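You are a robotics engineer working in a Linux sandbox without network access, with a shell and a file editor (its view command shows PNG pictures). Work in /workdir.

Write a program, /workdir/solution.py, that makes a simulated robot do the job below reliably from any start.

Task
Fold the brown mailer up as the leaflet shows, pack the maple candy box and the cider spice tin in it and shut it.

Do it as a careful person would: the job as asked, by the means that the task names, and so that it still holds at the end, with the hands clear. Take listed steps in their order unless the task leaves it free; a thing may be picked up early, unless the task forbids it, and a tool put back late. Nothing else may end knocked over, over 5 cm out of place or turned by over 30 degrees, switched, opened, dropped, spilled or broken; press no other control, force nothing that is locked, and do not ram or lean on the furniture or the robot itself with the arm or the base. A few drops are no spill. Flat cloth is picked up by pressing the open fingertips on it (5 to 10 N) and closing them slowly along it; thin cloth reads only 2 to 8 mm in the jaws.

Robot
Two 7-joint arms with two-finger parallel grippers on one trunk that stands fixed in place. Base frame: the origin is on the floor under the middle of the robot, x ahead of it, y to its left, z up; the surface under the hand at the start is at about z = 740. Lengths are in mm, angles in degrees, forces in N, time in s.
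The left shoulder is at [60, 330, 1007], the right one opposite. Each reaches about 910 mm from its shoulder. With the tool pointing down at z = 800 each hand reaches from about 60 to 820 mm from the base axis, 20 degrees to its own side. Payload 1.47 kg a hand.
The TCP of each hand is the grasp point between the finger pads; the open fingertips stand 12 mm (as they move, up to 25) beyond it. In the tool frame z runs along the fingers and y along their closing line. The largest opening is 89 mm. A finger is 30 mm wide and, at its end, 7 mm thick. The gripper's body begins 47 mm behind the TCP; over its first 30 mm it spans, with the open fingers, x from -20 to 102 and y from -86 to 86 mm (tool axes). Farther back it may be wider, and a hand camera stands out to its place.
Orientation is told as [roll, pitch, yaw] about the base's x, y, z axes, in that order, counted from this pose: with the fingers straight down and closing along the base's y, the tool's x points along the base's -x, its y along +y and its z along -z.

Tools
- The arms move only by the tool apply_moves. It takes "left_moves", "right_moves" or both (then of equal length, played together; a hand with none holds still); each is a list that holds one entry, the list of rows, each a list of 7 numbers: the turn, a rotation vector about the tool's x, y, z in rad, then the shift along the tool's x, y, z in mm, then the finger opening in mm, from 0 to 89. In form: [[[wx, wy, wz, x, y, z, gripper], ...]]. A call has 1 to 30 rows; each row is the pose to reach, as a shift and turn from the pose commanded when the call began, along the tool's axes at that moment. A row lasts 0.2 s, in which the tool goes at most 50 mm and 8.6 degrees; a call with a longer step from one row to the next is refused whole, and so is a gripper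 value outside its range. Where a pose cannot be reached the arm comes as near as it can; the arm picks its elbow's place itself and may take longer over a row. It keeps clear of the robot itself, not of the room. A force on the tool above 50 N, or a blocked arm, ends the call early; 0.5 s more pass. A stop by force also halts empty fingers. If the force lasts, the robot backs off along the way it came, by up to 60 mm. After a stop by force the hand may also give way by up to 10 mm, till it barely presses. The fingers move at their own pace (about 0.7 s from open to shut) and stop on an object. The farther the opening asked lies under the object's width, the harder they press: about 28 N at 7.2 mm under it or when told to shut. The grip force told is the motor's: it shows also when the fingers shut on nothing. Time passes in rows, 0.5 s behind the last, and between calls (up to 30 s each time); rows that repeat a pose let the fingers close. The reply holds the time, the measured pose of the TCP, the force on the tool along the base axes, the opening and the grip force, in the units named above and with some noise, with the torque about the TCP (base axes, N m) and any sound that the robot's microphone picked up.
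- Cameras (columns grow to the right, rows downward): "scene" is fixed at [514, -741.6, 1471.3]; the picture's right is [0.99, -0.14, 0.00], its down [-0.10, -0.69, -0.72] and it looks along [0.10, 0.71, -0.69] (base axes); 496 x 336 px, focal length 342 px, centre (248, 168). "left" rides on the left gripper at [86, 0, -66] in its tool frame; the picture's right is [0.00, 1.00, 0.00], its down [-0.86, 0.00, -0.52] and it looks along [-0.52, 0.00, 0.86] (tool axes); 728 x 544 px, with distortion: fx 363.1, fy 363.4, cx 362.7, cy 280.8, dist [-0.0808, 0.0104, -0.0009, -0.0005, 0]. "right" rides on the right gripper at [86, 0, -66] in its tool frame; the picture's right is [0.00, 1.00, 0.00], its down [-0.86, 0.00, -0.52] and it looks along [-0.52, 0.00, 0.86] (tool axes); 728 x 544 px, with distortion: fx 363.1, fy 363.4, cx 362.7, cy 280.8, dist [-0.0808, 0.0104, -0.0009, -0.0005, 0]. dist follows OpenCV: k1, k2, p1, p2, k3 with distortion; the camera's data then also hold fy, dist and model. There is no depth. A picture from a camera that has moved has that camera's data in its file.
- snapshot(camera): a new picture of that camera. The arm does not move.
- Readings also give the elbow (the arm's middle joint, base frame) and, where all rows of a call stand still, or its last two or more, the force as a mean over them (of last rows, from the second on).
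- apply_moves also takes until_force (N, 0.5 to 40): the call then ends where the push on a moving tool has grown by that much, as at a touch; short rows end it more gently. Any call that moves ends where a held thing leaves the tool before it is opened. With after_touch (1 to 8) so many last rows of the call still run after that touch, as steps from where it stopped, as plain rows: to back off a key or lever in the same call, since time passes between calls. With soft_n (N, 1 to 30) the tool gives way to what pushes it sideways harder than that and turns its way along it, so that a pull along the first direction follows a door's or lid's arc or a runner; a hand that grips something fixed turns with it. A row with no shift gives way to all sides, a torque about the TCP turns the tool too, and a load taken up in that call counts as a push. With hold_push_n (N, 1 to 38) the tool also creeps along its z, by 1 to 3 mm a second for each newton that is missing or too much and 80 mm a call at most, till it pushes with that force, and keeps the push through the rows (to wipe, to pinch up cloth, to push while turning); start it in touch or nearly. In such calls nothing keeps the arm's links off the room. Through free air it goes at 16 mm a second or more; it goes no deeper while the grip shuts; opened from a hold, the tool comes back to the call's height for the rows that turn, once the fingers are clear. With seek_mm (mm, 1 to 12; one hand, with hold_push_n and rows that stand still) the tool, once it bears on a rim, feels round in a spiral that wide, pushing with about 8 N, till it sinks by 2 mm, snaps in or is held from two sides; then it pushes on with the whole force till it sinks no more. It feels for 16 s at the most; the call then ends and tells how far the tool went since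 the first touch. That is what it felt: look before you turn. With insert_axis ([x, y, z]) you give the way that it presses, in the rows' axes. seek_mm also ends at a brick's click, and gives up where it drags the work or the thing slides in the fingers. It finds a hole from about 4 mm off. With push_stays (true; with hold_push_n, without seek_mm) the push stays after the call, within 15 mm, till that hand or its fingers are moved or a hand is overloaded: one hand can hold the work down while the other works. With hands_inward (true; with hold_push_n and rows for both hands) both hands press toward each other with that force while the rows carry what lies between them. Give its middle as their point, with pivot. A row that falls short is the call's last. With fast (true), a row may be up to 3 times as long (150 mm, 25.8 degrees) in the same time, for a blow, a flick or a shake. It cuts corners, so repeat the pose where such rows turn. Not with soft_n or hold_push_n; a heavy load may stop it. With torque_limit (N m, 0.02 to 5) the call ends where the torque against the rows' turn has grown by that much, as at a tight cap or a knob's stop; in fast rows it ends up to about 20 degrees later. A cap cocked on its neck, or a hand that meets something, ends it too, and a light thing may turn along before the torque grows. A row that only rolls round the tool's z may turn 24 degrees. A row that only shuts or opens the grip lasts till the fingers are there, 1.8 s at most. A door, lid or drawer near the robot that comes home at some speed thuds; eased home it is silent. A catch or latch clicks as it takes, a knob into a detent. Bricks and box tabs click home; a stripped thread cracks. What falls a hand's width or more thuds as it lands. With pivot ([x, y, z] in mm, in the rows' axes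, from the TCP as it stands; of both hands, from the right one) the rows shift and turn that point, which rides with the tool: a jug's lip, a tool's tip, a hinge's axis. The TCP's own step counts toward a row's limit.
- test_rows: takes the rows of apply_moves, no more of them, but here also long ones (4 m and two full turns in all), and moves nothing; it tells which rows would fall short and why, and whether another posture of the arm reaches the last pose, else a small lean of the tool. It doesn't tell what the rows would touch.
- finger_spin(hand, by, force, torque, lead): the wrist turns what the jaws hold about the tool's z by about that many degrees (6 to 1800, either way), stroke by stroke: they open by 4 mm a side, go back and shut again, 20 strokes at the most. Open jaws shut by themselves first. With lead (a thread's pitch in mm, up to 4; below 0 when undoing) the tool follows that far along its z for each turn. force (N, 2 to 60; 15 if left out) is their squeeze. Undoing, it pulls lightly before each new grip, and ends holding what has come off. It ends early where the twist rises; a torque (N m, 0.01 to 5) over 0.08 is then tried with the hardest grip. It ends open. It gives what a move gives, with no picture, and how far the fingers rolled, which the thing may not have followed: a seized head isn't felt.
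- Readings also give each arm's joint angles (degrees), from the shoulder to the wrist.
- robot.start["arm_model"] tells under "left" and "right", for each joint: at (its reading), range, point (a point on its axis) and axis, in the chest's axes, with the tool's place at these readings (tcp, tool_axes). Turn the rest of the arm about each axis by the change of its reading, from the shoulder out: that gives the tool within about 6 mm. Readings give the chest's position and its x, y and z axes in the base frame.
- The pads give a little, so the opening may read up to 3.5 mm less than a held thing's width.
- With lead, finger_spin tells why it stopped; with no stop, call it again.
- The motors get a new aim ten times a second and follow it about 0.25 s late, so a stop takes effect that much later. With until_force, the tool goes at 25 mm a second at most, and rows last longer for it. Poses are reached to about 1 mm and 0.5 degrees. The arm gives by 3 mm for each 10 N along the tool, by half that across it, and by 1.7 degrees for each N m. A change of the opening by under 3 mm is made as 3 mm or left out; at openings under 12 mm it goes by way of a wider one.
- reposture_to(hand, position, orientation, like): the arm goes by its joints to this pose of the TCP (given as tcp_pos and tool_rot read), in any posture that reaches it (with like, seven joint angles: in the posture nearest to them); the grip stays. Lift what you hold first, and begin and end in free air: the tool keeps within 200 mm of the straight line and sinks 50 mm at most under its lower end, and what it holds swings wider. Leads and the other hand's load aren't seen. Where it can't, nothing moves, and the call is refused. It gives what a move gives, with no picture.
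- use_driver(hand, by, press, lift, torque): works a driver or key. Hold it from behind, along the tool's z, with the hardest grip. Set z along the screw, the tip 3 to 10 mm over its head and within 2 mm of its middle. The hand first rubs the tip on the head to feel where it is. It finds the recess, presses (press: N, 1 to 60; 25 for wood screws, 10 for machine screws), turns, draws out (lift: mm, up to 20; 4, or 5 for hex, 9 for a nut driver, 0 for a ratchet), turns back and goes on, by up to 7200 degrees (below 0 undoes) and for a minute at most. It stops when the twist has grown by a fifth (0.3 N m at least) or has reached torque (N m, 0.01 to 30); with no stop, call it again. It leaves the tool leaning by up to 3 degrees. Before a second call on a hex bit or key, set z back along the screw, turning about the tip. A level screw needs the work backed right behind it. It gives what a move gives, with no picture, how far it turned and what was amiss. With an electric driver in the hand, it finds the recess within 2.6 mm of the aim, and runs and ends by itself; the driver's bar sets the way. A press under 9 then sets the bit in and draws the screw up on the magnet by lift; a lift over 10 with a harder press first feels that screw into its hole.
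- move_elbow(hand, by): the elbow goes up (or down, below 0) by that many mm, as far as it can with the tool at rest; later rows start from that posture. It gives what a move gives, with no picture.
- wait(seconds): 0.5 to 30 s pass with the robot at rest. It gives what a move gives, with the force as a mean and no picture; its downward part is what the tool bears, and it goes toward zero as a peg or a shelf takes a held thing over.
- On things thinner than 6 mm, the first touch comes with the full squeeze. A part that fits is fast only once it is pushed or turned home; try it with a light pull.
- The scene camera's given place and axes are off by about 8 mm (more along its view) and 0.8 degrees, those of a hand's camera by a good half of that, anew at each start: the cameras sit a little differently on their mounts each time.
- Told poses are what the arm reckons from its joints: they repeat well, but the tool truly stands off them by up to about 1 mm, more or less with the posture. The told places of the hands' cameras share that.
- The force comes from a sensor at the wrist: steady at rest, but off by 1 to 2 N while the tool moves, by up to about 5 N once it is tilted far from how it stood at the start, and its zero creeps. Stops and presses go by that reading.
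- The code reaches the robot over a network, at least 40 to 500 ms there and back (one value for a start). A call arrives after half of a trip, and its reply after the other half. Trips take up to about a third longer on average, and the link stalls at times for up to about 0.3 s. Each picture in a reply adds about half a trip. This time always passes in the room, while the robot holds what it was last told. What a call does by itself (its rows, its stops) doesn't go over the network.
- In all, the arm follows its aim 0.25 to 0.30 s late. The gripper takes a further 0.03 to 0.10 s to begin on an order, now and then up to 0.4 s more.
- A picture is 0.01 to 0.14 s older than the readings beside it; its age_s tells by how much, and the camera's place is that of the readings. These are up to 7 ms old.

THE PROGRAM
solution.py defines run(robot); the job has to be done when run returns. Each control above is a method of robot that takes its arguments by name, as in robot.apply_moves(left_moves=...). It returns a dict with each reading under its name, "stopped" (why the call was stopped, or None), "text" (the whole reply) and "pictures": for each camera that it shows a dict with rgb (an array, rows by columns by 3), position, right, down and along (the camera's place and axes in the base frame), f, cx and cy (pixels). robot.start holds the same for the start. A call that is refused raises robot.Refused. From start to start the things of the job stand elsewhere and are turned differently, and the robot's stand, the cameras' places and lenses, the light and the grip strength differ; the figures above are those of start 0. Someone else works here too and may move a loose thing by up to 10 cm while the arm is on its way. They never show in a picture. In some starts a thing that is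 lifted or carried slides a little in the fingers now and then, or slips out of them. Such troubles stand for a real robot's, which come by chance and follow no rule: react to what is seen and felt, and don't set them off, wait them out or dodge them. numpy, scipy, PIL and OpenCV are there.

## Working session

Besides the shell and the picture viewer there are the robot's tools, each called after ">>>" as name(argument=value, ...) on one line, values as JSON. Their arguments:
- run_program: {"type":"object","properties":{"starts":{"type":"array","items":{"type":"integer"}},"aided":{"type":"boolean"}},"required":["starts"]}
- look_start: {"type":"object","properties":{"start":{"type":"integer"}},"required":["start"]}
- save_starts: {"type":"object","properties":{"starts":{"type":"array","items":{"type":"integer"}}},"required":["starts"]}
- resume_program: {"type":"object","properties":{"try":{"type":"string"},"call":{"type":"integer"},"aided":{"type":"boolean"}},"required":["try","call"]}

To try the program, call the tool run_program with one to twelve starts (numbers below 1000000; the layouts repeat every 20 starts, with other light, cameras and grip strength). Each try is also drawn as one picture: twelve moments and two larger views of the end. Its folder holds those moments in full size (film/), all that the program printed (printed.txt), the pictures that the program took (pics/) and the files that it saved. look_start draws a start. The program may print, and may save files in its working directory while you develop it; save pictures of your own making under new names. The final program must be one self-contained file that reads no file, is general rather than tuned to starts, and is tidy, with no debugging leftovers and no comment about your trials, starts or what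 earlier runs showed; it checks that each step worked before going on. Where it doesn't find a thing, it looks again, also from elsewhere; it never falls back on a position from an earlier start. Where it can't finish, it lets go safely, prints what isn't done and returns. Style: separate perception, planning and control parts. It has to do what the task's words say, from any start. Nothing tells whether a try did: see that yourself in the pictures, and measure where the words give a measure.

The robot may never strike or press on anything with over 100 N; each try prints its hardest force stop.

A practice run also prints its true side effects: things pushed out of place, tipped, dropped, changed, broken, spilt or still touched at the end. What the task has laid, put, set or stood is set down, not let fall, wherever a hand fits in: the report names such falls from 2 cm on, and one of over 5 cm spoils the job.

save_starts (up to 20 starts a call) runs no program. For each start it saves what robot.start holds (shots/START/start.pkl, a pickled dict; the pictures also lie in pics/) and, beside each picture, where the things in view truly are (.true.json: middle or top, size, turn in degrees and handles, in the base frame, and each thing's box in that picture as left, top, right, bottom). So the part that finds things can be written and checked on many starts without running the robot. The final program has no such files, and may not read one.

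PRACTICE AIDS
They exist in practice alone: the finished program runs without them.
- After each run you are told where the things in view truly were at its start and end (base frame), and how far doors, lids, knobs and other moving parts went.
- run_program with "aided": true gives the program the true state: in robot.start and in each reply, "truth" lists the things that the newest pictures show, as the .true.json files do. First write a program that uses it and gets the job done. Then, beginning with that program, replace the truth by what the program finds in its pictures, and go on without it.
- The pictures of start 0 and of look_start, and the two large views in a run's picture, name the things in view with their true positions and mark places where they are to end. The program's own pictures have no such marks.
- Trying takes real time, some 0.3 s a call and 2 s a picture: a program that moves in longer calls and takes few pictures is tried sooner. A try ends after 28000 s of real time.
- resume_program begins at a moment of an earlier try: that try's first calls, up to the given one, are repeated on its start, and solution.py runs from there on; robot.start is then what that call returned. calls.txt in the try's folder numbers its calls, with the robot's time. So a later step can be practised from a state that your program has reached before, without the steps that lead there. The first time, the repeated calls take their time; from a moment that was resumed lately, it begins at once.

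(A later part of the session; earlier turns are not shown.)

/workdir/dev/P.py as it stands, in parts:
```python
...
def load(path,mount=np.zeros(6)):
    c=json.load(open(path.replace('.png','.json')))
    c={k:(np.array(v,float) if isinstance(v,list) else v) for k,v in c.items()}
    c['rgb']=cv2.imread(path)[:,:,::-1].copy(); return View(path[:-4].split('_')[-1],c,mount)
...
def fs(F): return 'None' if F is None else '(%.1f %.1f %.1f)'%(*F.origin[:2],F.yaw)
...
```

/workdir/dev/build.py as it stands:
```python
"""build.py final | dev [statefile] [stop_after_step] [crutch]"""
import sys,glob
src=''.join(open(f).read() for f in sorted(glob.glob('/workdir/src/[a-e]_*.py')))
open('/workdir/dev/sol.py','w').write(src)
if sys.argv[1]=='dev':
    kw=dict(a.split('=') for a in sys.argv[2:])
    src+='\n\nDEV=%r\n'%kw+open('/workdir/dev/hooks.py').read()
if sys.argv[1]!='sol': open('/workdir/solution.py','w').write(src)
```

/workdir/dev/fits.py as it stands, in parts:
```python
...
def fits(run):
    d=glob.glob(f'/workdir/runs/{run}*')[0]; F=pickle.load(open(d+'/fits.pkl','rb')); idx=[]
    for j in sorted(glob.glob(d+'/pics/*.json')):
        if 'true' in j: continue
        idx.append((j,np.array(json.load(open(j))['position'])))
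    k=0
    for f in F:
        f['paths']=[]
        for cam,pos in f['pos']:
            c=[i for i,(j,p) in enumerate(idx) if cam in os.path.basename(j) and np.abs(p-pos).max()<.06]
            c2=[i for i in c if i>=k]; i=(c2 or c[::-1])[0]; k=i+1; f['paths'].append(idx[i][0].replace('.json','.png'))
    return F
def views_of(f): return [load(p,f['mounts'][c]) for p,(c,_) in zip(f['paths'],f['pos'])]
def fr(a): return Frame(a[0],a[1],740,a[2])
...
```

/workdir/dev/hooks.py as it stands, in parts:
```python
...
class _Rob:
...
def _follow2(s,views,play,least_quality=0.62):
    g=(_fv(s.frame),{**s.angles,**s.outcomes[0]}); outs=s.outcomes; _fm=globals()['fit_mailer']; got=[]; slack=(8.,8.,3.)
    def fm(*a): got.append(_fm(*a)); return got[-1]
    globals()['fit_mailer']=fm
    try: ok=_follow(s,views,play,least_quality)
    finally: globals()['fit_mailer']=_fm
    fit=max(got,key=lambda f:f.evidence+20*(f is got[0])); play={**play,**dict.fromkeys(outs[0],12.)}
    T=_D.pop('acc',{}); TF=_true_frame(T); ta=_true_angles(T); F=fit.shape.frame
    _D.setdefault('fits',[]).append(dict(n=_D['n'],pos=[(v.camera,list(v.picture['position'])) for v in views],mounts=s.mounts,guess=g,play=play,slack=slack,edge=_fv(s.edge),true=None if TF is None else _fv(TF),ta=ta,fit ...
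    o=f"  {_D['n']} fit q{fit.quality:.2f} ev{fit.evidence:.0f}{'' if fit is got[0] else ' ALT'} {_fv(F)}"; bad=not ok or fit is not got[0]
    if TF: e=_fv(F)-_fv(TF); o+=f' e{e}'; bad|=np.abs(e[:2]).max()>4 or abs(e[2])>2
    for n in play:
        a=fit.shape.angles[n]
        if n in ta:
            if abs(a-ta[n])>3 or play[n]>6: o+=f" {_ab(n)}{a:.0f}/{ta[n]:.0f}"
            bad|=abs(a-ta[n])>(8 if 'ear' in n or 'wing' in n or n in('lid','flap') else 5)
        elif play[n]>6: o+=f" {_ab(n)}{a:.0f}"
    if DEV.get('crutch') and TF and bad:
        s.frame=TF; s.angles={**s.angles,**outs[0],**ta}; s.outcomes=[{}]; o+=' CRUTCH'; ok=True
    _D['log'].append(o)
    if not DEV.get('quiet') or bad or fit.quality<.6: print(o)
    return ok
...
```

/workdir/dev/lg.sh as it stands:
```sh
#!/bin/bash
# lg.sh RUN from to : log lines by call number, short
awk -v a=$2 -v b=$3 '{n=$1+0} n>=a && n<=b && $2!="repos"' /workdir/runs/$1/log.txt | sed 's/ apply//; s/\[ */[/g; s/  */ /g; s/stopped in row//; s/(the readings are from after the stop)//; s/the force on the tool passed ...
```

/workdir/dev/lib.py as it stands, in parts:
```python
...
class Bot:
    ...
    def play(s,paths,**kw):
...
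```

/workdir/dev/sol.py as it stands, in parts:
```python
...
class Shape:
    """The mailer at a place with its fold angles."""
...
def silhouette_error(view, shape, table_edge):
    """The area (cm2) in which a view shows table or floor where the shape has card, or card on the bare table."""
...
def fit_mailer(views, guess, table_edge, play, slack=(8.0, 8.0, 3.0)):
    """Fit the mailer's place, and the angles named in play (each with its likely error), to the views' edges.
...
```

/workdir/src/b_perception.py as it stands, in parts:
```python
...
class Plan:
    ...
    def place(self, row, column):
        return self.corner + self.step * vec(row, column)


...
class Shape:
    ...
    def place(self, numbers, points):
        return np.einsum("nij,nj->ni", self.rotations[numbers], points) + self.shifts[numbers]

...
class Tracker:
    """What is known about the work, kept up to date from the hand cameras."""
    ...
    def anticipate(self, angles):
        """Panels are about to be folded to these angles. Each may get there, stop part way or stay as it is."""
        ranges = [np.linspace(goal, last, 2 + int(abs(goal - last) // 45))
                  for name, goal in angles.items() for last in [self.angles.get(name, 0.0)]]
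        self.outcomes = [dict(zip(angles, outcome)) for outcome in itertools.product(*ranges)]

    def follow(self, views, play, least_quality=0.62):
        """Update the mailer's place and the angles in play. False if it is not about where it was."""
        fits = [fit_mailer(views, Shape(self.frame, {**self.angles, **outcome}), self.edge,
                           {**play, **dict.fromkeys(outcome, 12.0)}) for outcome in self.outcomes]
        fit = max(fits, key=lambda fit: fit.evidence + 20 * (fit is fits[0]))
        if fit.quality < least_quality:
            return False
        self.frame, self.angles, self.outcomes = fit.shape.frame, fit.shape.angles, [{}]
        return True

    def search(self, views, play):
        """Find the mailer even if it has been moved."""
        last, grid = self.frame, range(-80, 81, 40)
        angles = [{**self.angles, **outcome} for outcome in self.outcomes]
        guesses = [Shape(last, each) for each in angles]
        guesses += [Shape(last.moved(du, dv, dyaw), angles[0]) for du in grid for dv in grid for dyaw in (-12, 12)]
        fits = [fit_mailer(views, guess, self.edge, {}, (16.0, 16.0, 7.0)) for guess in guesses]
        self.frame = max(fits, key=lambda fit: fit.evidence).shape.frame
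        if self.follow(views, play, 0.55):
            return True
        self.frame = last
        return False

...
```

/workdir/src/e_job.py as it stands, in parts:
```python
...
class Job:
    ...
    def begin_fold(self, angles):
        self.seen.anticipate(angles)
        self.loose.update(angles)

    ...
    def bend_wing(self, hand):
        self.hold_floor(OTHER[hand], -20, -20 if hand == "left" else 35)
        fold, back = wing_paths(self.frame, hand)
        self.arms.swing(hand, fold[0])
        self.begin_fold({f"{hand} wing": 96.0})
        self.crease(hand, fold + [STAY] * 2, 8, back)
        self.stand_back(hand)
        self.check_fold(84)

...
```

```bash
cd /workdir/dev; python3 build.py sol; cat P.py; python3 fits.py 051_start2 223,246
```

```text
import json,glob,os,pickle,time
exec(open('/workdir/src/a_geometry.py').read()+open('/workdir/src/b_perception.py').read())
np.set_printoptions(precision=1,suppress=True,linewidth=200)
def load(path,mount=np.zeros(6)):
    c=json.load(open(path.replace('.png','.json')))
    c={k:(np.array(v,float) if isinstance(v,list) else v) for k,v in c.items()}
    c['rgb']=cv2.imread(path)[:,:,::-1].copy(); return View(path[:-4].split('_')[-1],c,mount)
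def truth0(i):
    T={}
    for c in ['scene','left','right']:
        for t in json.load(open(f'/workdir/shots/{i}/pics/000_{c}.true.json'))['things']: T[t['name']]=t
    return T
def fs(F): return 'None' if F is None else '(%.1f %.1f %.1f)'%(*F.origin[:2],F.yaw)
def draw(view,shape,edge,sc=1):
    im=np.ascontiguousarray(view.picture['rgb'][:,:,::-1]); im=cv2.resize(im,None,fx=sc,fy=sc,interpolation=cv2.INTER_CUBIC)
    o=Outline(view,shape,edge,6); w=(o.strengths*np.exp(-.5*(o.offsets/2)**2)).max(1) if len(o.pixels) else []
    for p,g,k in zip(o.pixels,o.on_green,w):
        cv2.circle(im,tuple(np.round((p+.5)*sc*16-8).astype(int).tolist()),16,((255,0,0) if g else (255,255,0)) if k>.2 else (0,0,255),-1,cv2.LINE_AA,4)
    return im
```

View /workdir/pics/a.png

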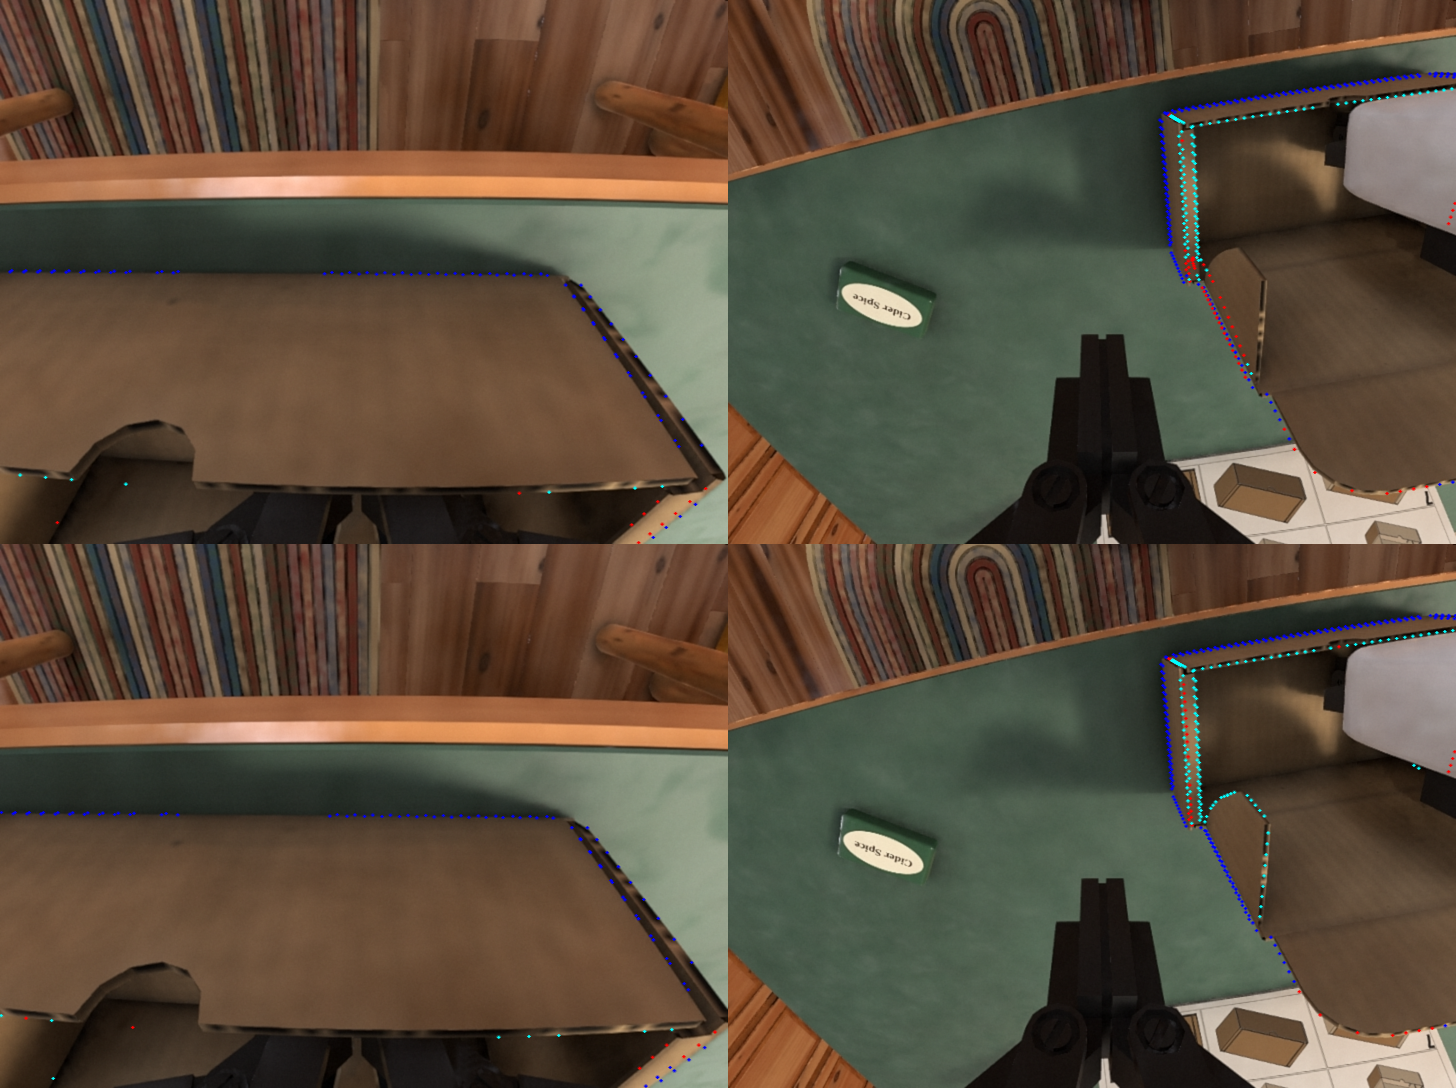

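```bash
cd /workdir/dev; cat > /tmp/w.py <<'E'
import sys; sys.path.insert(0,'/workdir/dev')
from fits import *
for run in sorted(glob.glob('/workdir/runs/05[1]_*')+glob.glob('/workdir/runs/04[01]_*')):
    r=os.path.basename(run)+'/'
    try: F=fits(r[:-1]+'') if False else None
    except Exception as e: print(e)
    d=run; F=pickle.load(open(d+'/fits.pkl','rb')); idx=[]
    for j in sorted(glob.glob(d+'/pics/*.json')):
        if 'true' in j: continue
        idx.append((j,np.array(json.load(open(j))['position'])))
    k=0
    for f in F:
        f['paths']=[]
        for cam,pos in f['pos']:
            c=[i for i,(j,p) in enumerate(idx) if cam in os.path.basename(j) and np.abs(p-pos).max()<.06]
            c2=[i for i in c if i>=k]; i=(c2 or c[::-1])[0]; k=i+1; f['paths'].append(idx[i][0].replace('.json','.png'))
    for f in F:
        ws=[n for n,v in f['play'].items() if 'wing' in n and v==12]
        if not ws: continue
        w=ws[0]; V=views_of(f); o=[]
        for a in (96,64,32,0):
            fit=fit_mailer(V,Shape(fr(f['guess'][0]),{**f['guess'][1],w:a}),fr(f['edge']),f['play'])
            o.append('%d>%.0f:%.0f'%(a,fit.shape.angles[w],fit.evidence))
        print(r,f['n'],w[0],*o)
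E
python3 /tmp/w.py
```

```text
040_start1/ 185 l 96>97:400 64>73:361 32>28:300 0>1:245
040_start1/ 204 r 96>100:382 64>72:333 32>30:269 0>1:242
040_start3/ 199 l 96>96:237 64>70:225 32>28:176 0>-2:127
040_start3/ 218 r 96>97:294 64>75:282 32>31:204 0>0:161
040_start4/ 195 l 96>99:386 64>72:366 32>29:298 0>2:247
040_start4/ 214 r 96>100:398 64>73:383 32>29:304 0>0:263
040_start5/ 194 l 96>97:372 64>73:336 32>29:261 0>1:229
040_start5/ 213 r 96>99:388 64>74:364 32>29:294 0>1:251
041_start10/ 195 l 96>97:352 64>74:314 32>30:241 0>1:206
041_start10/ 214 r 96>98:331 64>73:281 32>29:225 0>-1:191
041_start11/ 195 l 96>96:356 64>72:303 32>31:234 0>1:209
041_start11/ 214 r 96>99:321 64>74:296 32>29:219 0>1:180
041_start12/ 195 l 96>99:304 64>73:264 32>29:200 0>1:161
041_start12/ 214 r 96>101:358 64>74:334 32>30:248 0>1:208
041_start13/ 195 l 96>97:355 64>73:347 32>28:271 0>1:226
041_start13/ 214 r 96>100:374 64>75:355 32>30:283 0>1:238
041_start6/ 200 l 96>101:377 64>72:371 32>28:295 0>-1:249
041_start6/ 219 r 96>98:291 64>74:257 32>29:177 0>1:140
041_start8/ 195 l 96>96:128 64>75:111 32>30:54 0>1:9
041_start8/ 214 r 96>96:247 64>74:217 32>29:160 0>1:119
051_start0/ 188 l 96>96:299 64>72:261 32>29:217 0>-1:169
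051_start0/ 207 r 96>99:73 64>75:68 32>29:54 0>1:-19
051_start14/ 203 l 96>102:273 64>73:257 32>28:194 0>-1:155
051_start14/ 222 r 96>101:271 64>76:270 32>30:182 0>1:146
051_start19/ 200 l 96>97:321 64>74:293 32>28:221 0>0:178
051_start19/ 219 r 96>97:237 64>75:218 32>29:145 0>1:103
051_start2/ 204 l 96>99:366 64>72:335 32>28:267 0>0:220
051_start2/ 223 r 96>98:292 64>73:340 32>30:258 0>1:220
051_start2/ 246 r 96>100:355 64>72:344 32>30:265 0>0:220
051_start7/ 213 l 96>96:387 64>73:350 32>28:288 0>1:248
051_start7/ 232 r 96>98:360 64>74:330 32>29:248 0>1:210
051_start9/ 204 l 96>97:380 64>72:340 32>29:279 0>1:229
051_start9/ 223 r 96>97:365 64>75:338 32>29:246 0>2:213
```

```bash
cd /workdir/dev; cat > /tmp/w2.py <<'E'
import sys; sys.path.insert(0,'/workdir/dev')
from fits import *
F=fits('051_start2'); f=[f for f in F if f['n']==223][0]; V=views_of(f); w='right wing'
print(f['guess'], f['play'], f['true'])
for g in (f['guess'][0], f['fit'][0]):
  for a in (96,64):
    fit=fit_mailer(V,Shape(fr(g),{**f['guess'][1],w:a}),fr(f['edge']),f['play'])
    print(a,fs(fit.shape.frame),{k:round(v) for k,v in fit.shape.angles.items() if k in f['play']},round(fit.quality,2),round(fit.evidence))
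E
python3 /tmp/w2.py
```

```text
(array([470.6, -22.5,  -0.4]), {'back': 90.0, 'front': 90.0, 'left back ear': 90.0, 'left front ear': 90.0, 'right back ear': 90.0, 'right front ear': 90.0, 'right outer': 90.0, 'right top': 90.0, 'right inner': 90.0, 'left outer': 90.0, 'left top': 90.0, 'left inner': 90.0, 'left wing': np.float64(98.70713480021054), 'right wing': np.float64(96.0)}) {'left wing': 5.0, 'right wing': 12.0} [471.  -21.4  -0.1]
96 (470.5 -21.5 -0.4) {'left wing': 99, 'right wing': 98} 0.84 292
64 (470.5 -22.5 -0.5) {'left wing': 99, 'right wing': 73} 0.92 340
96 (470.5 -21.5 -0.4) {'left wing': 99, 'right wing': 98} 0.84 291
64 (470.5 -22.5 -0.5) {'left wing': 99, 'right wing': 73} 0.92 339
```

```bash
cd /workdir; python3 - <<'E'
p='src/b_perception.py'; s=open(p).read()
old=s[s.index('    def follow(self'):s.index('    def search(self')]
new='''    def follow(self, views, play, least_quality=0.62):
        """Update the mailer's place and the angles in play. False if it is not about where it was.

        The first outcome is the likely one. Before another is believed, it is fitted again at that one's place.
        """
        def fit_outcome(outcome, frame, **options):
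            return fit_mailer(views, Shape(frame, {**self.angles, **outcome}), self.edge,
                              {**play, **dict.fromkeys(outcome, 12.0)}, **options)

        likely, *others = [fit_outcome(outcome, self.frame) for outcome in self.outcomes]
        rival = max(others, key=lambda fit: fit.evidence, default=likely)
        if rival.evidence > likely.evidence + 20:
            likely = fit_outcome(self.outcomes[0], rival.shape.frame, slack=(0.2, 0.2, 0.1))
        fit = rival if rival.evidence > likely.evidence + 20 else likely
        if fit.quality < least_quality:
            return False
        self.frame, self.angles, self.outcomes = fit.shape.frame, fit.shape.angles, [{}]
        return True

'''
s=s.replace(old,new); open(p,'w').write(s)
p='dev/hooks.py'; s=open(p).read()
s=s.replace("def fm(*a): got.append(_fm(*a)); return got[-1]","def fm(*a,**k): got.append(_fm(*a,**k)); return got[-1]")
s=s.replace("fit=max(got,key=lambda f:f.evidence+20*(f is got[0])); play=","fit=next((f for f in got if f.shape.frame is s.frame),None) or max(got,key=lambda f:f.evidence); got[0]=fit if len(got)>len(outs) and fit is got[-1] else got[0]; play=")
open(p,'w').write(s)
E
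cat > /tmp/w3.py <<'E'
import sys; sys.path.insert(0,'/workdir/dev')
from fits import *
F=fits('051_start2'); f=[f for f in F if f['n']==223][0]; V=views_of(f); w='right wing'
T=Tracker(None); T.frame=fr(f['guess'][0]); T.edge=fr(f['edge']); T.angles={**f['guess'][1],w:0.}; T.anticipate({w:96.})
print(T.follow(V,{'left wing':5.,w:5.}),fs(T.frame),T.angles[w])
# unfolded wing must still be told apart: the view of the pin before the fold
for run,n in (('051_start2',214),('051_start7',223),('051_start0',198)):
    F=fits(run); f=[f for f in F if f['n']==n]
    if not f: print(run,[f['n'] for f in F]); continue
    f=f[0]; V=views_of(f)
    T=Tracker(None); T.frame=fr(f['guess'][0]); T.edge=fr(f['edge']); T.angles={**f['guess'][1],w:0.}; T.anticipate({w:96.})
    print(run,T.follow(V,{'left wing':5.,w:5.}),fs(T.frame),T.angles[w])
E
cd dev; python3 /tmp/w3.py
```

```text
True (470.5 -22.5 -0.5) 72.95604610427695
051_start2 True (470.6 -22.5 -0.4) -0.5165540623811614
051_start7 True (468.1 -22.4 0.1) -0.6085299381420907
051_start0 True (522.1 -22.5 -0.3) 0.2753850855715433
```

```bash
cd /workdir/dev; cat > /tmp/w2.py <<'E'
import sys; sys.path.insert(0,'/workdir/dev')
from fits import *
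F=fits('051_start2'); f=[f for f in F if f['n']==223][0]; V=views_of(f); w='right wing'; E=fr(f['edge'])
for sl in ((.2,.2,.1),(.05,.05,.02),(.01,.01,.01)):
  for a in (96,64):
    fit=fit_mailer(V,Shape(fr(f['fit'][0]),{**f['guess'][1],w:a}),E,f['play'],sl)
    print(sl,a,fs(fit.shape.frame),{k:round(v) for k,v in fit.shape.angles.items() if k in f['play']},round(fit.quality,2),round(fit.evidence),[round(silhouette_error(v,fit.shape,E),1) for v in V])
E
python3 /tmp/w2.py
```

```text
(0.2, 0.2, 0.1) 96 (470.5 -22.4 -0.5) {'left wing': 99, 'right wing': 100} 0.89 317 [np.float64(2.0), np.float64(21.7)]
(0.2, 0.2, 0.1) 64 (470.5 -22.5 -0.5) {'left wing': 99, 'right wing': 73} 0.92 346 [np.float64(1.8), np.float64(21.7)]
(0.05, 0.05, 0.02) 96 (470.5 -22.5 -0.5) {'left wing': 99, 'right wing': 99} 0.89 315 [np.float64(1.8), np.float64(21.7)]
(0.05, 0.05, 0.02) 64 (470.5 -22.5 -0.5) {'left wing': 99, 'right wing': 73} 0.92 346 [np.float64(1.8), np.float64(21.7)]
(0.01, 0.01, 0.01) 96 (470.5 -22.5 -0.5) {'left wing': 99, 'right wing': 99} 0.89 314 [np.float64(1.8), np.float64(21.7)]
(0.01, 0.01, 0.01) 64 (470.5 -22.5 -0.5) {'left wing': 99, 'right wing': 73} 0.92 347 [np.float64(1.8), np.float64(21.7)]
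```

```bash
cd /workdir/dev; ./lg.sh 051_start2 215 226 160; cat > /tmp/w2.py <<'E'
import sys; sys.path.insert(0,'/workdir/dev')
from fits import *
def run(name,n,w='right wing'):
  F=fits(name); f=[f for f in F if f['n']==n][0]; V=views_of(f); E=fr(f['edge'])
  for extra in ({},{'lid':3.}):
    o=[]
    for a in (96,64,0):
      fit=fit_mailer(V,Shape(fr(f['guess'][0]),{**f['guess'][1],w:a}),E,{**f['play'],**extra})
      o.append('%d>%.0f lid%.1f q%.2f ev%.0f |'%(a,fit.shape.angles[w],fit.shape.angles.get('lid',0),fit.quality,fit.evidence))
    print(name,n,extra,*o)
run('051_start2',223); run('051_start2',246); run('051_start14',222); run('051_start0',207); run('041_start6',200,'left wing'); run('041_start13',195,'left wing'); run('040_start3',199,'left wing')
E
python3 /tmp/w2.py
```

```text
216 r[113.6 -179.4 172.5] F[-0.2 0.1 -0.9] w62.0 FW90 BW90 LFE90 LBE90 LO90 LT88 LI92 LW99 RFE90 RI90
217 r[49.1 -57.3 112. ] F[-0.7 -1.7 -1.2] w12.3 FW90 BW90 LFE90 LBE90 LO90 LT88 LI92 RBE90 RT89 RI90 RW164
218 wait l[-20.9 37.7 4. ] F[0.1 1.4 25.3] w0.0 r[49.4 -57.3 112. ] F[-0.5 -1. -0.9] w12.3 FW90 BW90 LFE90 LBE90 LO90 LT88 LI92 RBE90 RT89 RI90 RW164
219 r[20.3 -193.7 154.4] F[-0.1 0.1 -0.8] w61.6 FW90 BW90 LFE90 LBE90 LO90 LT88 LI92 LW99 RFE90 RO90 RI90
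221 r[-9.5 -154.1 199.5] F[0. 0.2 0.1] w0.0 FW90 BW90 LFE90 LBE90 LO90 LT88 LI92 LW99 RFE90 RO90 RI90
 223 fit q0.92 ev340 ALT [470.5 -22.5 -0.5] e[-0.5 -1.1 -0.4] RW73
224 l[-23.5 39.6 9.9] F[-0.1 0.6 0.7] w0.0 FW90 BW90 LFE90 LBE90 LO90 LT88 LI92 LW99 RFE90 RT89 RI90
225 l[-23.6 38.8 130.6] F[0.5 0.7 0.4] w0.0 FW90 BW90 LFE90 LBE90 LO90 LT88 LI92 LW99 RT89 RW98
051_start2 223 {} 96>98 lid0.0 q0.84 ev292 | 64>73 lid0.0 q0.92 ev340 | 0>1 lid0.0 q0.87 ev220 |
051_start2 223 {'lid': 3.0} 96>103 lid2.0 q0.91 ev345 | 64>72 lid1.9 q0.91 ev334 | 0>1 lid1.7 q0.86 ev217 |
051_start2 246 {} 96>100 lid0.0 q0.91 ev355 | 64>72 lid0.0 q0.92 ev344 | 0>0 lid0.0 q0.86 ev220 |
051_start2 246 {'lid': 3.0} 96>99 lid1.7 q0.91 ev355 | 64>71 lid1.4 q0.89 ev328 | 0>-0 lid1.2 q0.86 ev221 |
051_start14 222 {} 96>101 lid0.0 q0.84 ev271 | 64>76 lid0.0 q0.86 ev270 | 0>1 lid0.0 q0.80 ev146 |
051_start14 222 {'lid': 3.0} 96>102 lid1.4 q0.84 ev268 | 64>75 lid1.3 q0.84 ev260 | 0>1 lid1.2 q0.80 ev146 |
051_start0 207 {} 96>99 lid0.0 q0.69 ev73 | 64>75 lid0.0 q0.68 ev68 | 0>1 lid0.0 q0.67 ev-19 |
051_start0 207 {'lid': 3.0} 96>99 lid-0.4 q0.69 ev75 | 64>76 lid-0.6 q0.68 ev70 | 0>1 lid-0.6 q0.67 ev-26 |
041_start6 200 {} 96>101 lid0.0 q0.82 ev377 | 64>72 lid0.0 q0.82 ev371 | 0>-1 lid0.0 q0.78 ev249 |
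041_start6 200 {'lid': 3.0} 96>102 lid1.3 q0.83 ev390 | 64>72 lid1.2 q0.81 ev359 | 0>-1 lid1.1 q0.78 ev258 |
041_start13 195 {} 96>97 lid0.0 q0.83 ev355 | 64>73 lid0.0 q0.85 ev347 | 0>1 lid0.0 q0.79 ev226 |
041_start13 195 {'lid': 3.0} 96>97 lid0.1 q0.84 ev361 | 64>73 lid0.6 q0.85 ev348 | 0>1 lid0.4 q0.80 ev232 |
040_start3 199 {} 96>96 lid0.0 q0.77 ev237 | 64>70 lid0.0 q0.77 ev225 | 0>-2 lid0.0 q0.74 ev127 |
040_start3 199 {'lid': 3.0} 96>96 lid-0.2 q0.77 ev242 | 64>70 lid0.1 q0.77 ev223 | 0>-2 lid-0.0 q0.74 ev124 |
```

```bash
cd /workdir; python3 - <<'E'
p='src/b_perception.py'; s=open(p).read()
old=s[s.index('    def follow(self'):s.index('    def search(self')]
new='''    def follow(self, views, play, least_quality=0.62):
        """Update the mailer's place and the angles in play. False if it is not about where it was."""
        fits = [fit_mailer(views, Shape(self.frame, {**self.angles, **outcome}), self.edge,
                           {**play, **dict.fromkeys(outcome, 12.0)}) for outcome in self.outcomes]
        fit = max(fits, key=lambda fit: fit.evidence + 20 * (fit is fits[0]))
        if fit.quality < least_quality:
            return False
        self.frame, self.angles, self.outcomes = fit.shape.frame, fit.shape.angles, [{}]
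        return True

'''
s=s.replace(old,new); open(p,'w').write(s)
p='src/e_job.py'; s=open(p).read()
s=s.replace('''        self.begin_fold({f"{hand} wing": 96.0})
''','''        self.begin_fold({f"{hand} wing": 96.0})
        self.loose.add("lid")
''')
open(p,'w').write(s)
E
cat > /tmp/w4.py <<'E'
import sys; sys.path.insert(0,'/workdir/dev')
from fits import *
# replay the wing-phase fits with the lid free, carrying its estimate along
for run in ['051_start0','051_start2','051_start7','051_start9','051_start14','051_start19','041_start8','041_start6','040_start3']:
    F=fits(run); on=False; lid=0.; o=[]
    for f in F:
        if 'flap' in f['play']: break
        ws=[n for n,v in f['play'].items() if 'wing' in n and v==12]; on|=bool(ws)
        if not on: continue
        T=Tracker(None); T.frame=fr(f['guess'][0]); T.edge=fr(f['edge']); T.angles={**f['guess'][1],'lid':lid}
        play={k:(5. if ws else 3.) for k in [*f['play'],'lid']}
        if ws: T.angles[ws[0]]=0.; T.anticipate({ws[0]:96.})
        ok=T.follow(views_of(f),play); lid=T.angles['lid']
        o.append(f"{f['n']}:{'' if ok else 'NO '}lid{lid:.1f}"+(f" W{T.angles[ws[0]]:.0f}" if ws else ''))
    print(run,' | '.join(o))
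E
cd dev; python3 /tmp/w4.py
```

```text
051_start0 188:lid-0.7 W97 | 198:lid0.5 | 207:lid-0.4 W99
051_start2 204:lid0.2 W98 | 214:lid0.3 | 223:lid2.3 W98 | 229:lid-0.3 | 237:lid1.9 | 246:lid1.8 W99
051_start7 213:lid-0.3 W97 | 223:lid-0.3 | 232:lid0.2 W98
051_start9 204:lid-0.6 W97 | 214:lid-0.6 | 223:lid0.7 W98
051_start14 203:lid-0.8 W99 | 213:lid0.8 | 222:lid1.5 W102
051_start19 200:lid-0.0 W97 | 210:lid-0.2 | 219:lid1.8 W99
041_start8 195:lid0.0 W96 | 205:lid-0.8 | 214:lid-1.2 W97
041_start6 200:lid1.4 W102 | 210:lid-0.2 | 219:lid-1.0 W97
040_start3 199:lid-0.2 W96 | 209:lid0.0 | 218:lid0.1 W97
```

```bash
cd /workdir; python3 dev/build.py final; python3 - <<'E'
import ast,re,collections
s=open('solution.py').read(); t=ast.parse(s)
words=collections.Counter(re.findall(r'[A-Za-z_]\w*',s))
names=set()
for n in ast.walk(t):
    if isinstance(n,(ast.FunctionDef,ast.ClassDef)): names.add(n.name)
    if isinstance(n,ast.Name) and isinstance(n.ctx,ast.Store): names.add(n.id)
    if isinstance(n,ast.arg): names.add(n.arg)
    if isinstance(n,ast.Attribute) and isinstance(n.ctx,ast.Store): names.add(n.attr)
    if isinstance(n,ast.alias): names.add(n.asname or n.name)
print('once:',sorted(n for n in names if words[n]<2))
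# unused locals/args per function
for f in ast.walk(t):
    if isinstance(f,ast.FunctionDef):
        st={n.id for n in ast.walk(f) if isinstance(n,ast.Name) and isinstance(n.ctx,ast.Store)}|{a.arg for a in f.args.args}
        ld={n.id for n in ast.walk(f) if isinstance(n,ast.Name) and isinstance(n.ctx,ast.Load)}
        u=st-ld-{'_','self'}
        if u: print(f.name,u)
print(max(map(len,s.split('\n'))), len(s.split('\n')))
print([l for l in s.split('\n') if re.search(r'truth|open\(|pickle|run 0|start \d|trial run|debug',l)])
E
cd dev; timeout 500 python3 dry.py 0 2>&1 | tail -8 | cut -c1-200
```

```text
once: ['RIM_W']
120 1720
[]
   lock the left wall: table 10 #123 left knuckle-1
   lock the left wall: left wing 7 #124 left box bw90 tip[-4. 80. 41.]
   lock the left wall: hands 17 #124 body/body
   draw the box onto the tabl: lid -1 #137 left pad-1 bw90 tip[49. 85. 70.]
   draw the box onto the tabl: left wing -1 #137 left pad1 bw90 tip[49. 85. 70.]
   bend the lid's left wing: swing 16 #152 left left wing
   bend the lid's right wing: swing 16 #170 right right wing
   bend the tuck flap: swing 15 #187 left left wing
```

```bash
cd /workdir; grep -n RIM_W dev/*.py | grep -v sol | head -3; sed -i '/^RIM_W = /d' src/a_geometry.py; python3 dev/build.py final; python3 -c "import ast;ast.parse(open('solution.py').read())"; cp solution.py dev/solution_052.py; md5sum solution.py
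```

```text
9e2f07a09126b9a3aec04faa5263c2f2  solution.py
```

>>> run_program(starts=[100,101,102,103,104,105,106,107,108,109])

```text
start 100: the program ran to its end; ended at 811 s after 326 calls; force stops 0; side effects: none; picture: runs/052_start100/film.png
truly, at the start (base frame, mm): brown mailer middle [600.0, -109.0, 741.0], turned -91.0 degrees; maple candy box middle [568.0, 284.0, 748.0], turned -34.0 degrees; brown mailer inside top [604.0, -109.0, 743.0], turned -91.0 degrees; cider spice tin middle [582.0, -384.0, 748.0], turned -41.0 degrees; brown mailer left front ear middle [520.0, 11.0, 741.0], turned to -0.0 degrees (shut 90.0, open 0.0); brown mailer left inner wall middle [604.0, 84.0, 741.0], turned to 0.0 degrees (shut 90.0, open 0.0); brown mailer left wall top middle [603.0, 52.0, 741.0], turned to 0.0 degrees (shut 90.0, open 0.0); brown mailer left outer wall middle [603.0, 19.0, 741.0], turned to -0.0 degrees (shut 90.0, open 0.0); brown mailer right front ear middle [516.0, -226.0, 741.0], turned to -0.0 degrees (shut 90.0, open 0.0); brown mailer front wall middle [517.0, -108.0, 741.0], turned to 0.0 degrees (shut 90.0, open 0.0); brown mailer left back ear middle [685.0, 8.0, 741.0], turned to 0.0 degrees (shut 90.0, open 0.0); brown mailer right outer wall middle [598.0, -237.0, 741.0], turned to -0.0 degrees (shut 90.0, open 0.0); brown mailer right wall top middle [597.0, -270.0, 741.0], turned to 0.0 degrees (shut 90.0, open 0.0); brown mailer right inner wall middle [597.0, -302.0, 741.0], turned to 0.0 degrees (shut 90.0, open 0.0); brown mailer back wall middle [684.0, -111.0, 741.0], turned to -0.0 degrees (shut 90.0, open 0.0); brown mailer right back ear middle [680.0, -229.0, 741.0], turned to 0.0 degrees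 (shut 90.0, open 0.0)
truly, at the end (base frame, mm): brown mailer middle [515.0, -18.0, 741.0], turned -91.0 degrees; brown mailer left wall top middle [516.0, 77.0, 801.0], turned to 86.1 degrees (shut 90.0, open 0.0); brown mailer right wall top middle [514.0, -113.0, 801.0], turned to 88.2 degrees (shut 90.0, open 0.0); brown mailer left lid wing middle [516.0, 66.0, 777.0], turned to 96.8 degrees (shut 90.0, open 0.0); brown mailer right lid wing middle [515.0, -101.0, 777.0], turned to 101.4 degrees (shut 90.0, open 0.0); brown mailer left outer wall middle [516.0, 80.0, 771.0], turned to 89.5 degrees (shut 90.0, open 0.0); brown mailer right outer wall middle [514.0, -117.0, 771.0], turned to 89.5 degrees (shut 90.0, open 0.0); brown mailer left inner wall middle [516.0, 73.0, 772.0], turned to 93.2 degrees (shut 90.0, open 0.0); brown mailer right inner wall middle [514.0, -110.0, 772.0], turned to 91.1 degrees (shut 90.0, open 0.0); brown mailer right front ear middle [483.0, -113.0, 770.0], turned to 89.5 degrees (shut 90.0, open 0.0); brown mailer left front ear middle [485.0, 77.0, 770.0], turned to 89.5 degrees (shut 90.0, open 0.0); brown mailer lid middle [515.0, -18.0, 798.0], turned to 91.1 degrees (shut 90.0, open 0.0); brown mailer tuck flap middle [463.0, -18.0, 770.0], turned to 88.5 degrees (shut 90.0, open 0.0); brown mailer front wall middle [460.0, -18.0, 771.0], turned to 89.2 degrees (shut 90.0, open 0.0); brown mailer back wall middle [568.0, -19.0, 771.0], turned to 91.1 degrees (shut 90.0, open 0.0)
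truly, parts that move: brown mailer left front ear turns from 90 (shut) to 0 (open) degrees: -0 at the start, -0.1 to 164 on the way, 89.5 at the end; brown mailer left inner wall turns from 90 (shut) to 0 (open) degrees: 0 at the start, 0 to 98.9 on the way, 93.2 at the end; brown mailer left wall top turns from 90 (shut) to 0 (open) degrees: 0 at the start, 0 to 98.3 on the way, 86.1 at the end; brown mailer left outer wall turns from 90 (shut) to 0 (open) degrees: -0 at the start, -0 to 89.8 on the way, 89.5 at the end; brown mailer right front ear turns from 90 (shut) to 0 (open) degrees: -0 at the start, -0.1 to 164.3 on the way, 89.5 at the end; brown mailer front wall turns from 90 (shut) to 0 (open) degrees: 0 at the start, -1 to 134.2 on the way, 89.2 at the end; brown mailer left back ear turns from 90 (shut) to 0 (open) degrees: 0 at the start, 0 to 152.7 on the way, 89.5 at the end; brown mailer right outer wall turns from 90 (shut) to 0 (open) degrees: -0 at the start, -0 to 90.5 on the way, 89.5 at the end
Trying to bend the lid's right wing: the right wing stands at only 74 degrees.
The mailer is folded, packed and shut.

start 101: the program ran to its end; ended at 729 s after 305 calls; force stops 0; side effects: none; picture: runs/052_start101/film.png
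truly, at the start (base frame, mm): brown mailer middle [609.0, 87.0, 741.0], turned -105.0 degrees; maple candy box middle [596.0, 456.0, 748.0], turned -149.0 degrees; brown mailer inside top [612.0, 86.0, 743.0], turned -105.0 degrees; cider spice tin middle [608.0, -227.0, 748.0], turned 48.0 degrees; brown mailer left front ear middle [561.0, 224.0, 741.0], turned to -0.0 degrees (shut 90.0, open 0.0); brown mailer front wall middle [528.0, 110.0, 741.0], turned to 0.0 degrees (shut 90.0, open 0.0); brown mailer left outer wall middle [643.0, 211.0, 741.0], turned to -0.0 degrees (shut 90.0, open 0.0); brown mailer left wall top middle [651.0, 242.0, 741.0], turned to 0.0 degrees (shut 90.0, open 0.0); brown mailer left inner wall middle [660.0, 274.0, 741.0], turned to 0.0 degrees (shut 90.0, open 0.0); brown mailer right front ear middle [498.0, -5.0, 741.0], turned to -0.0 degrees (shut 90.0, open 0.0); brown mailer left back ear middle [719.0, 180.0, 741.0], turned to 0.0 degrees (shut 90.0, open 0.0); brown mailer back wall middle [689.0, 65.0, 741.0], turned to -0.0 degrees (shut 90.0, open 0.0); brown mailer right outer wall middle [575.0, -36.0, 741.0], turned to -0.0 degrees (shut 90.0, open 0.0); brown mailer right wall top middle [566.0, -68.0, 741.0], turned to 0.0 degrees (shut 90.0, open 0.0); brown mailer left lid wing middle [797.0, 148.0, 741.0], turned to 0.0 degrees (shut 90.0, open 0.0); brown mailer right back ear middle [656.0, -49.0, 741.0], turned to 0.0 degrees (shut 90.0, open 0.0)
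truly, at the end (base frame, mm): brown mailer middle [515.0, -21.0, 741.0], turned -91.0 degrees; brown mailer right wall top middle [513.0, -116.0, 801.0], turned to 89.2 degrees (shut 90.0, open 0.0); brown mailer left wall top middle [517.0, 74.0, 801.0], turned to 87.5 degrees (shut 90.0, open 0.0); brown mailer right lid wing middle [514.0, -106.0, 778.0], turned to 96.8 degrees (shut 90.0, open 0.0); brown mailer left lid wing middle [517.0, 63.0, 778.0], turned to 97.2 degrees (shut 90.0, open 0.0); brown mailer right outer wall middle [513.0, -120.0, 771.0], turned to 89.5 degrees (shut 90.0, open 0.0); brown mailer left outer wall middle [517.0, 77.0, 771.0], turned to 89.5 degrees (shut 90.0, open 0.0); brown mailer right inner wall middle [513.0, -113.0, 772.0], turned to 90.1 degrees (shut 90.0, open 0.0); brown mailer left inner wall middle [517.0, 70.0, 772.0], turned to 91.8 degrees (shut 90.0, open 0.0); brown mailer right front ear middle [483.0, -116.0, 770.0], turned to 89.5 degrees (shut 90.0, open 0.0); brown mailer left front ear middle [486.0, 74.0, 770.0], turned to 89.5 degrees (shut 90.0, open 0.0); brown mailer lid middle [516.0, -21.0, 800.0], turned to 89.9 degrees (shut 90.0, open 0.0); brown mailer tuck flap middle [464.0, -20.0, 773.0], turned to 89.7 degrees (shut 90.0, open 0.0); brown mailer front wall middle [461.0, -20.0, 771.0], turned to 89.2 degrees (shut 90.0, open 0.0); brown mailer back wall middle [569.0, -22.0, 771.0], turned to 91.1 degrees (shut 90.0, open 0.0)
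truly, parts that move: brown mailer left front ear turns from 90 (shut) to 0 (open) degrees: -0 at the start, -0.8 to 156.6 on the way, 89.5 at the end; brown mailer front wall turns from 90 (shut) to 0 (open) degrees: 0 at the start, -1 to 129.8 on the way, 89.2 at the end; brown mailer left outer wall turns from 90 (shut) to 0 (open) degrees: -0 at the start, -0 to 90 on the way, 89.5 at the end; brown mailer left wall top turns from 90 (shut) to 0 (open) degrees: 0 at the start, 0 to 98.1 on the way, 87.5 at the end; brown mailer left inner wall turns from 90 (shut) to 0 (open) degrees: 0 at the start, 0 to 98.6 on the way, 91.8 at the end; brown mailer right front ear turns from 90 (shut) to 0 (open) degrees: -0 at the start, -0 to 163.7 on the way, 89.5 at the end; brown mailer left back ear turns from 90 (shut) to 0 (open) degrees: 0 at the start, 0 to 151 on the way, 89.5 at the end; brown mailer back wall turns from 90 (shut) to 0 (open) degrees: -0 at the start, -0.3 to 128.9 on the way, 91.1 at the end
The mailer is folded, packed and shut.

start 102: the program ran to its end; ended at 638 s after 310 calls; force stops 0; side effects: none; picture: runs/052_start102/film.png
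truly, at the start (base frame, mm): brown mailer middle [551.0, -70.0, 741.0], turned -101.0 degrees; maple candy box middle [539.0, 315.0, 748.0], turned -125.0 degrees; brown mailer inside top [555.0, -71.0, 743.0], turned -101.0 degrees; cider spice tin middle [528.0, -388.0, 748.0], turned -126.0 degrees; brown mailer right inner wall middle [513.0, -260.0, 741.0], turned to 0.0 degrees (shut 90.0, open 0.0); brown mailer right wall top middle [520.0, -228.0, 741.0], turned to 0.0 degrees (shut 90.0, open 0.0); brown mailer right front ear middle [447.0, -171.0, 741.0], turned to -0.0 degrees (shut 90.0, open 0.0); brown mailer right outer wall middle [526.0, -196.0, 741.0], turned to -0.0 degrees (shut 90.0, open 0.0); brown mailer left front ear middle [494.0, 62.0, 741.0], turned to -0.0 degrees (shut 90.0, open 0.0); brown mailer right back ear middle [608.0, -203.0, 741.0], turned to 0.0 degrees (shut 90.0, open 0.0); brown mailer left wall top middle [583.0, 87.0, 741.0], turned to 0.0 degrees (shut 90.0, open 0.0); brown mailer left outer wall middle [576.0, 55.0, 741.0], turned to -0.0 degrees (shut 90.0, open 0.0); brown mailer left inner wall middle [589.0, 119.0, 741.0], turned to 0.0 degrees (shut 90.0, open 0.0); brown mailer front wall middle [470.0, -54.0, 741.0], turned to 0.0 degrees (shut 90.0, open 0.0); brown mailer left back ear middle [655.0, 30.0, 741.0], turned to 0.0 degrees (shut 90.0, open 0.0); brown mailer right lid wing middle [693.0, -209.0, 741.0], turned to 0.0 degrees (shut 90.0, open 0.0)
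truly, at the end (base frame, mm): brown mailer middle [468.0, -19.0, 741.0], turned -90.0 degrees; brown mailer right wall top middle [468.0, -114.0, 800.0], turned to 91.7 degrees (shut 90.0, open 0.0); brown mailer left wall top middle [467.0, 76.0, 801.0], turned to 88.8 degrees (shut 90.0, open 0.0); brown mailer right lid wing middle [468.0, -103.0, 777.0], turned to 97.2 degrees (shut 90.0, open 0.0); brown mailer right outer wall middle [468.0, -117.0, 771.0], turned to 89.5 degrees (shut 90.0, open 0.0); brown mailer left lid wing middle [468.0, 65.0, 777.0], turned to 97.9 degrees (shut 90.0, open 0.0); brown mailer left outer wall middle [467.0, 80.0, 771.0], turned to 89.5 degrees (shut 90.0, open 0.0); brown mailer right inner wall middle [468.0, -110.0, 771.0], turned to 87.6 degrees (shut 90.0, open 0.0); brown mailer left inner wall middle [467.0, 73.0, 772.0], turned to 90.5 degrees (shut 90.0, open 0.0); brown mailer right front ear middle [437.0, -114.0, 770.0], turned to 89.5 degrees (shut 90.0, open 0.0); brown mailer left front ear middle [437.0, 76.0, 770.0], turned to 89.5 degrees (shut 90.0, open 0.0); brown mailer lid middle [468.0, -19.0, 798.0], turned to 91.2 degrees (shut 90.0, open 0.0); brown mailer tuck flap middle [416.0, -19.0, 770.0], turned to 88.3 degrees (shut 90.0, open 0.0); brown mailer front wall middle [413.0, -19.0, 771.0], turned to 89.2 degrees (shut 90.0, open 0.0); brown mailer back wall middle [521.0, -19.0, 771.0], turned to 91.1 degrees (shut 90.0, open 0.0)
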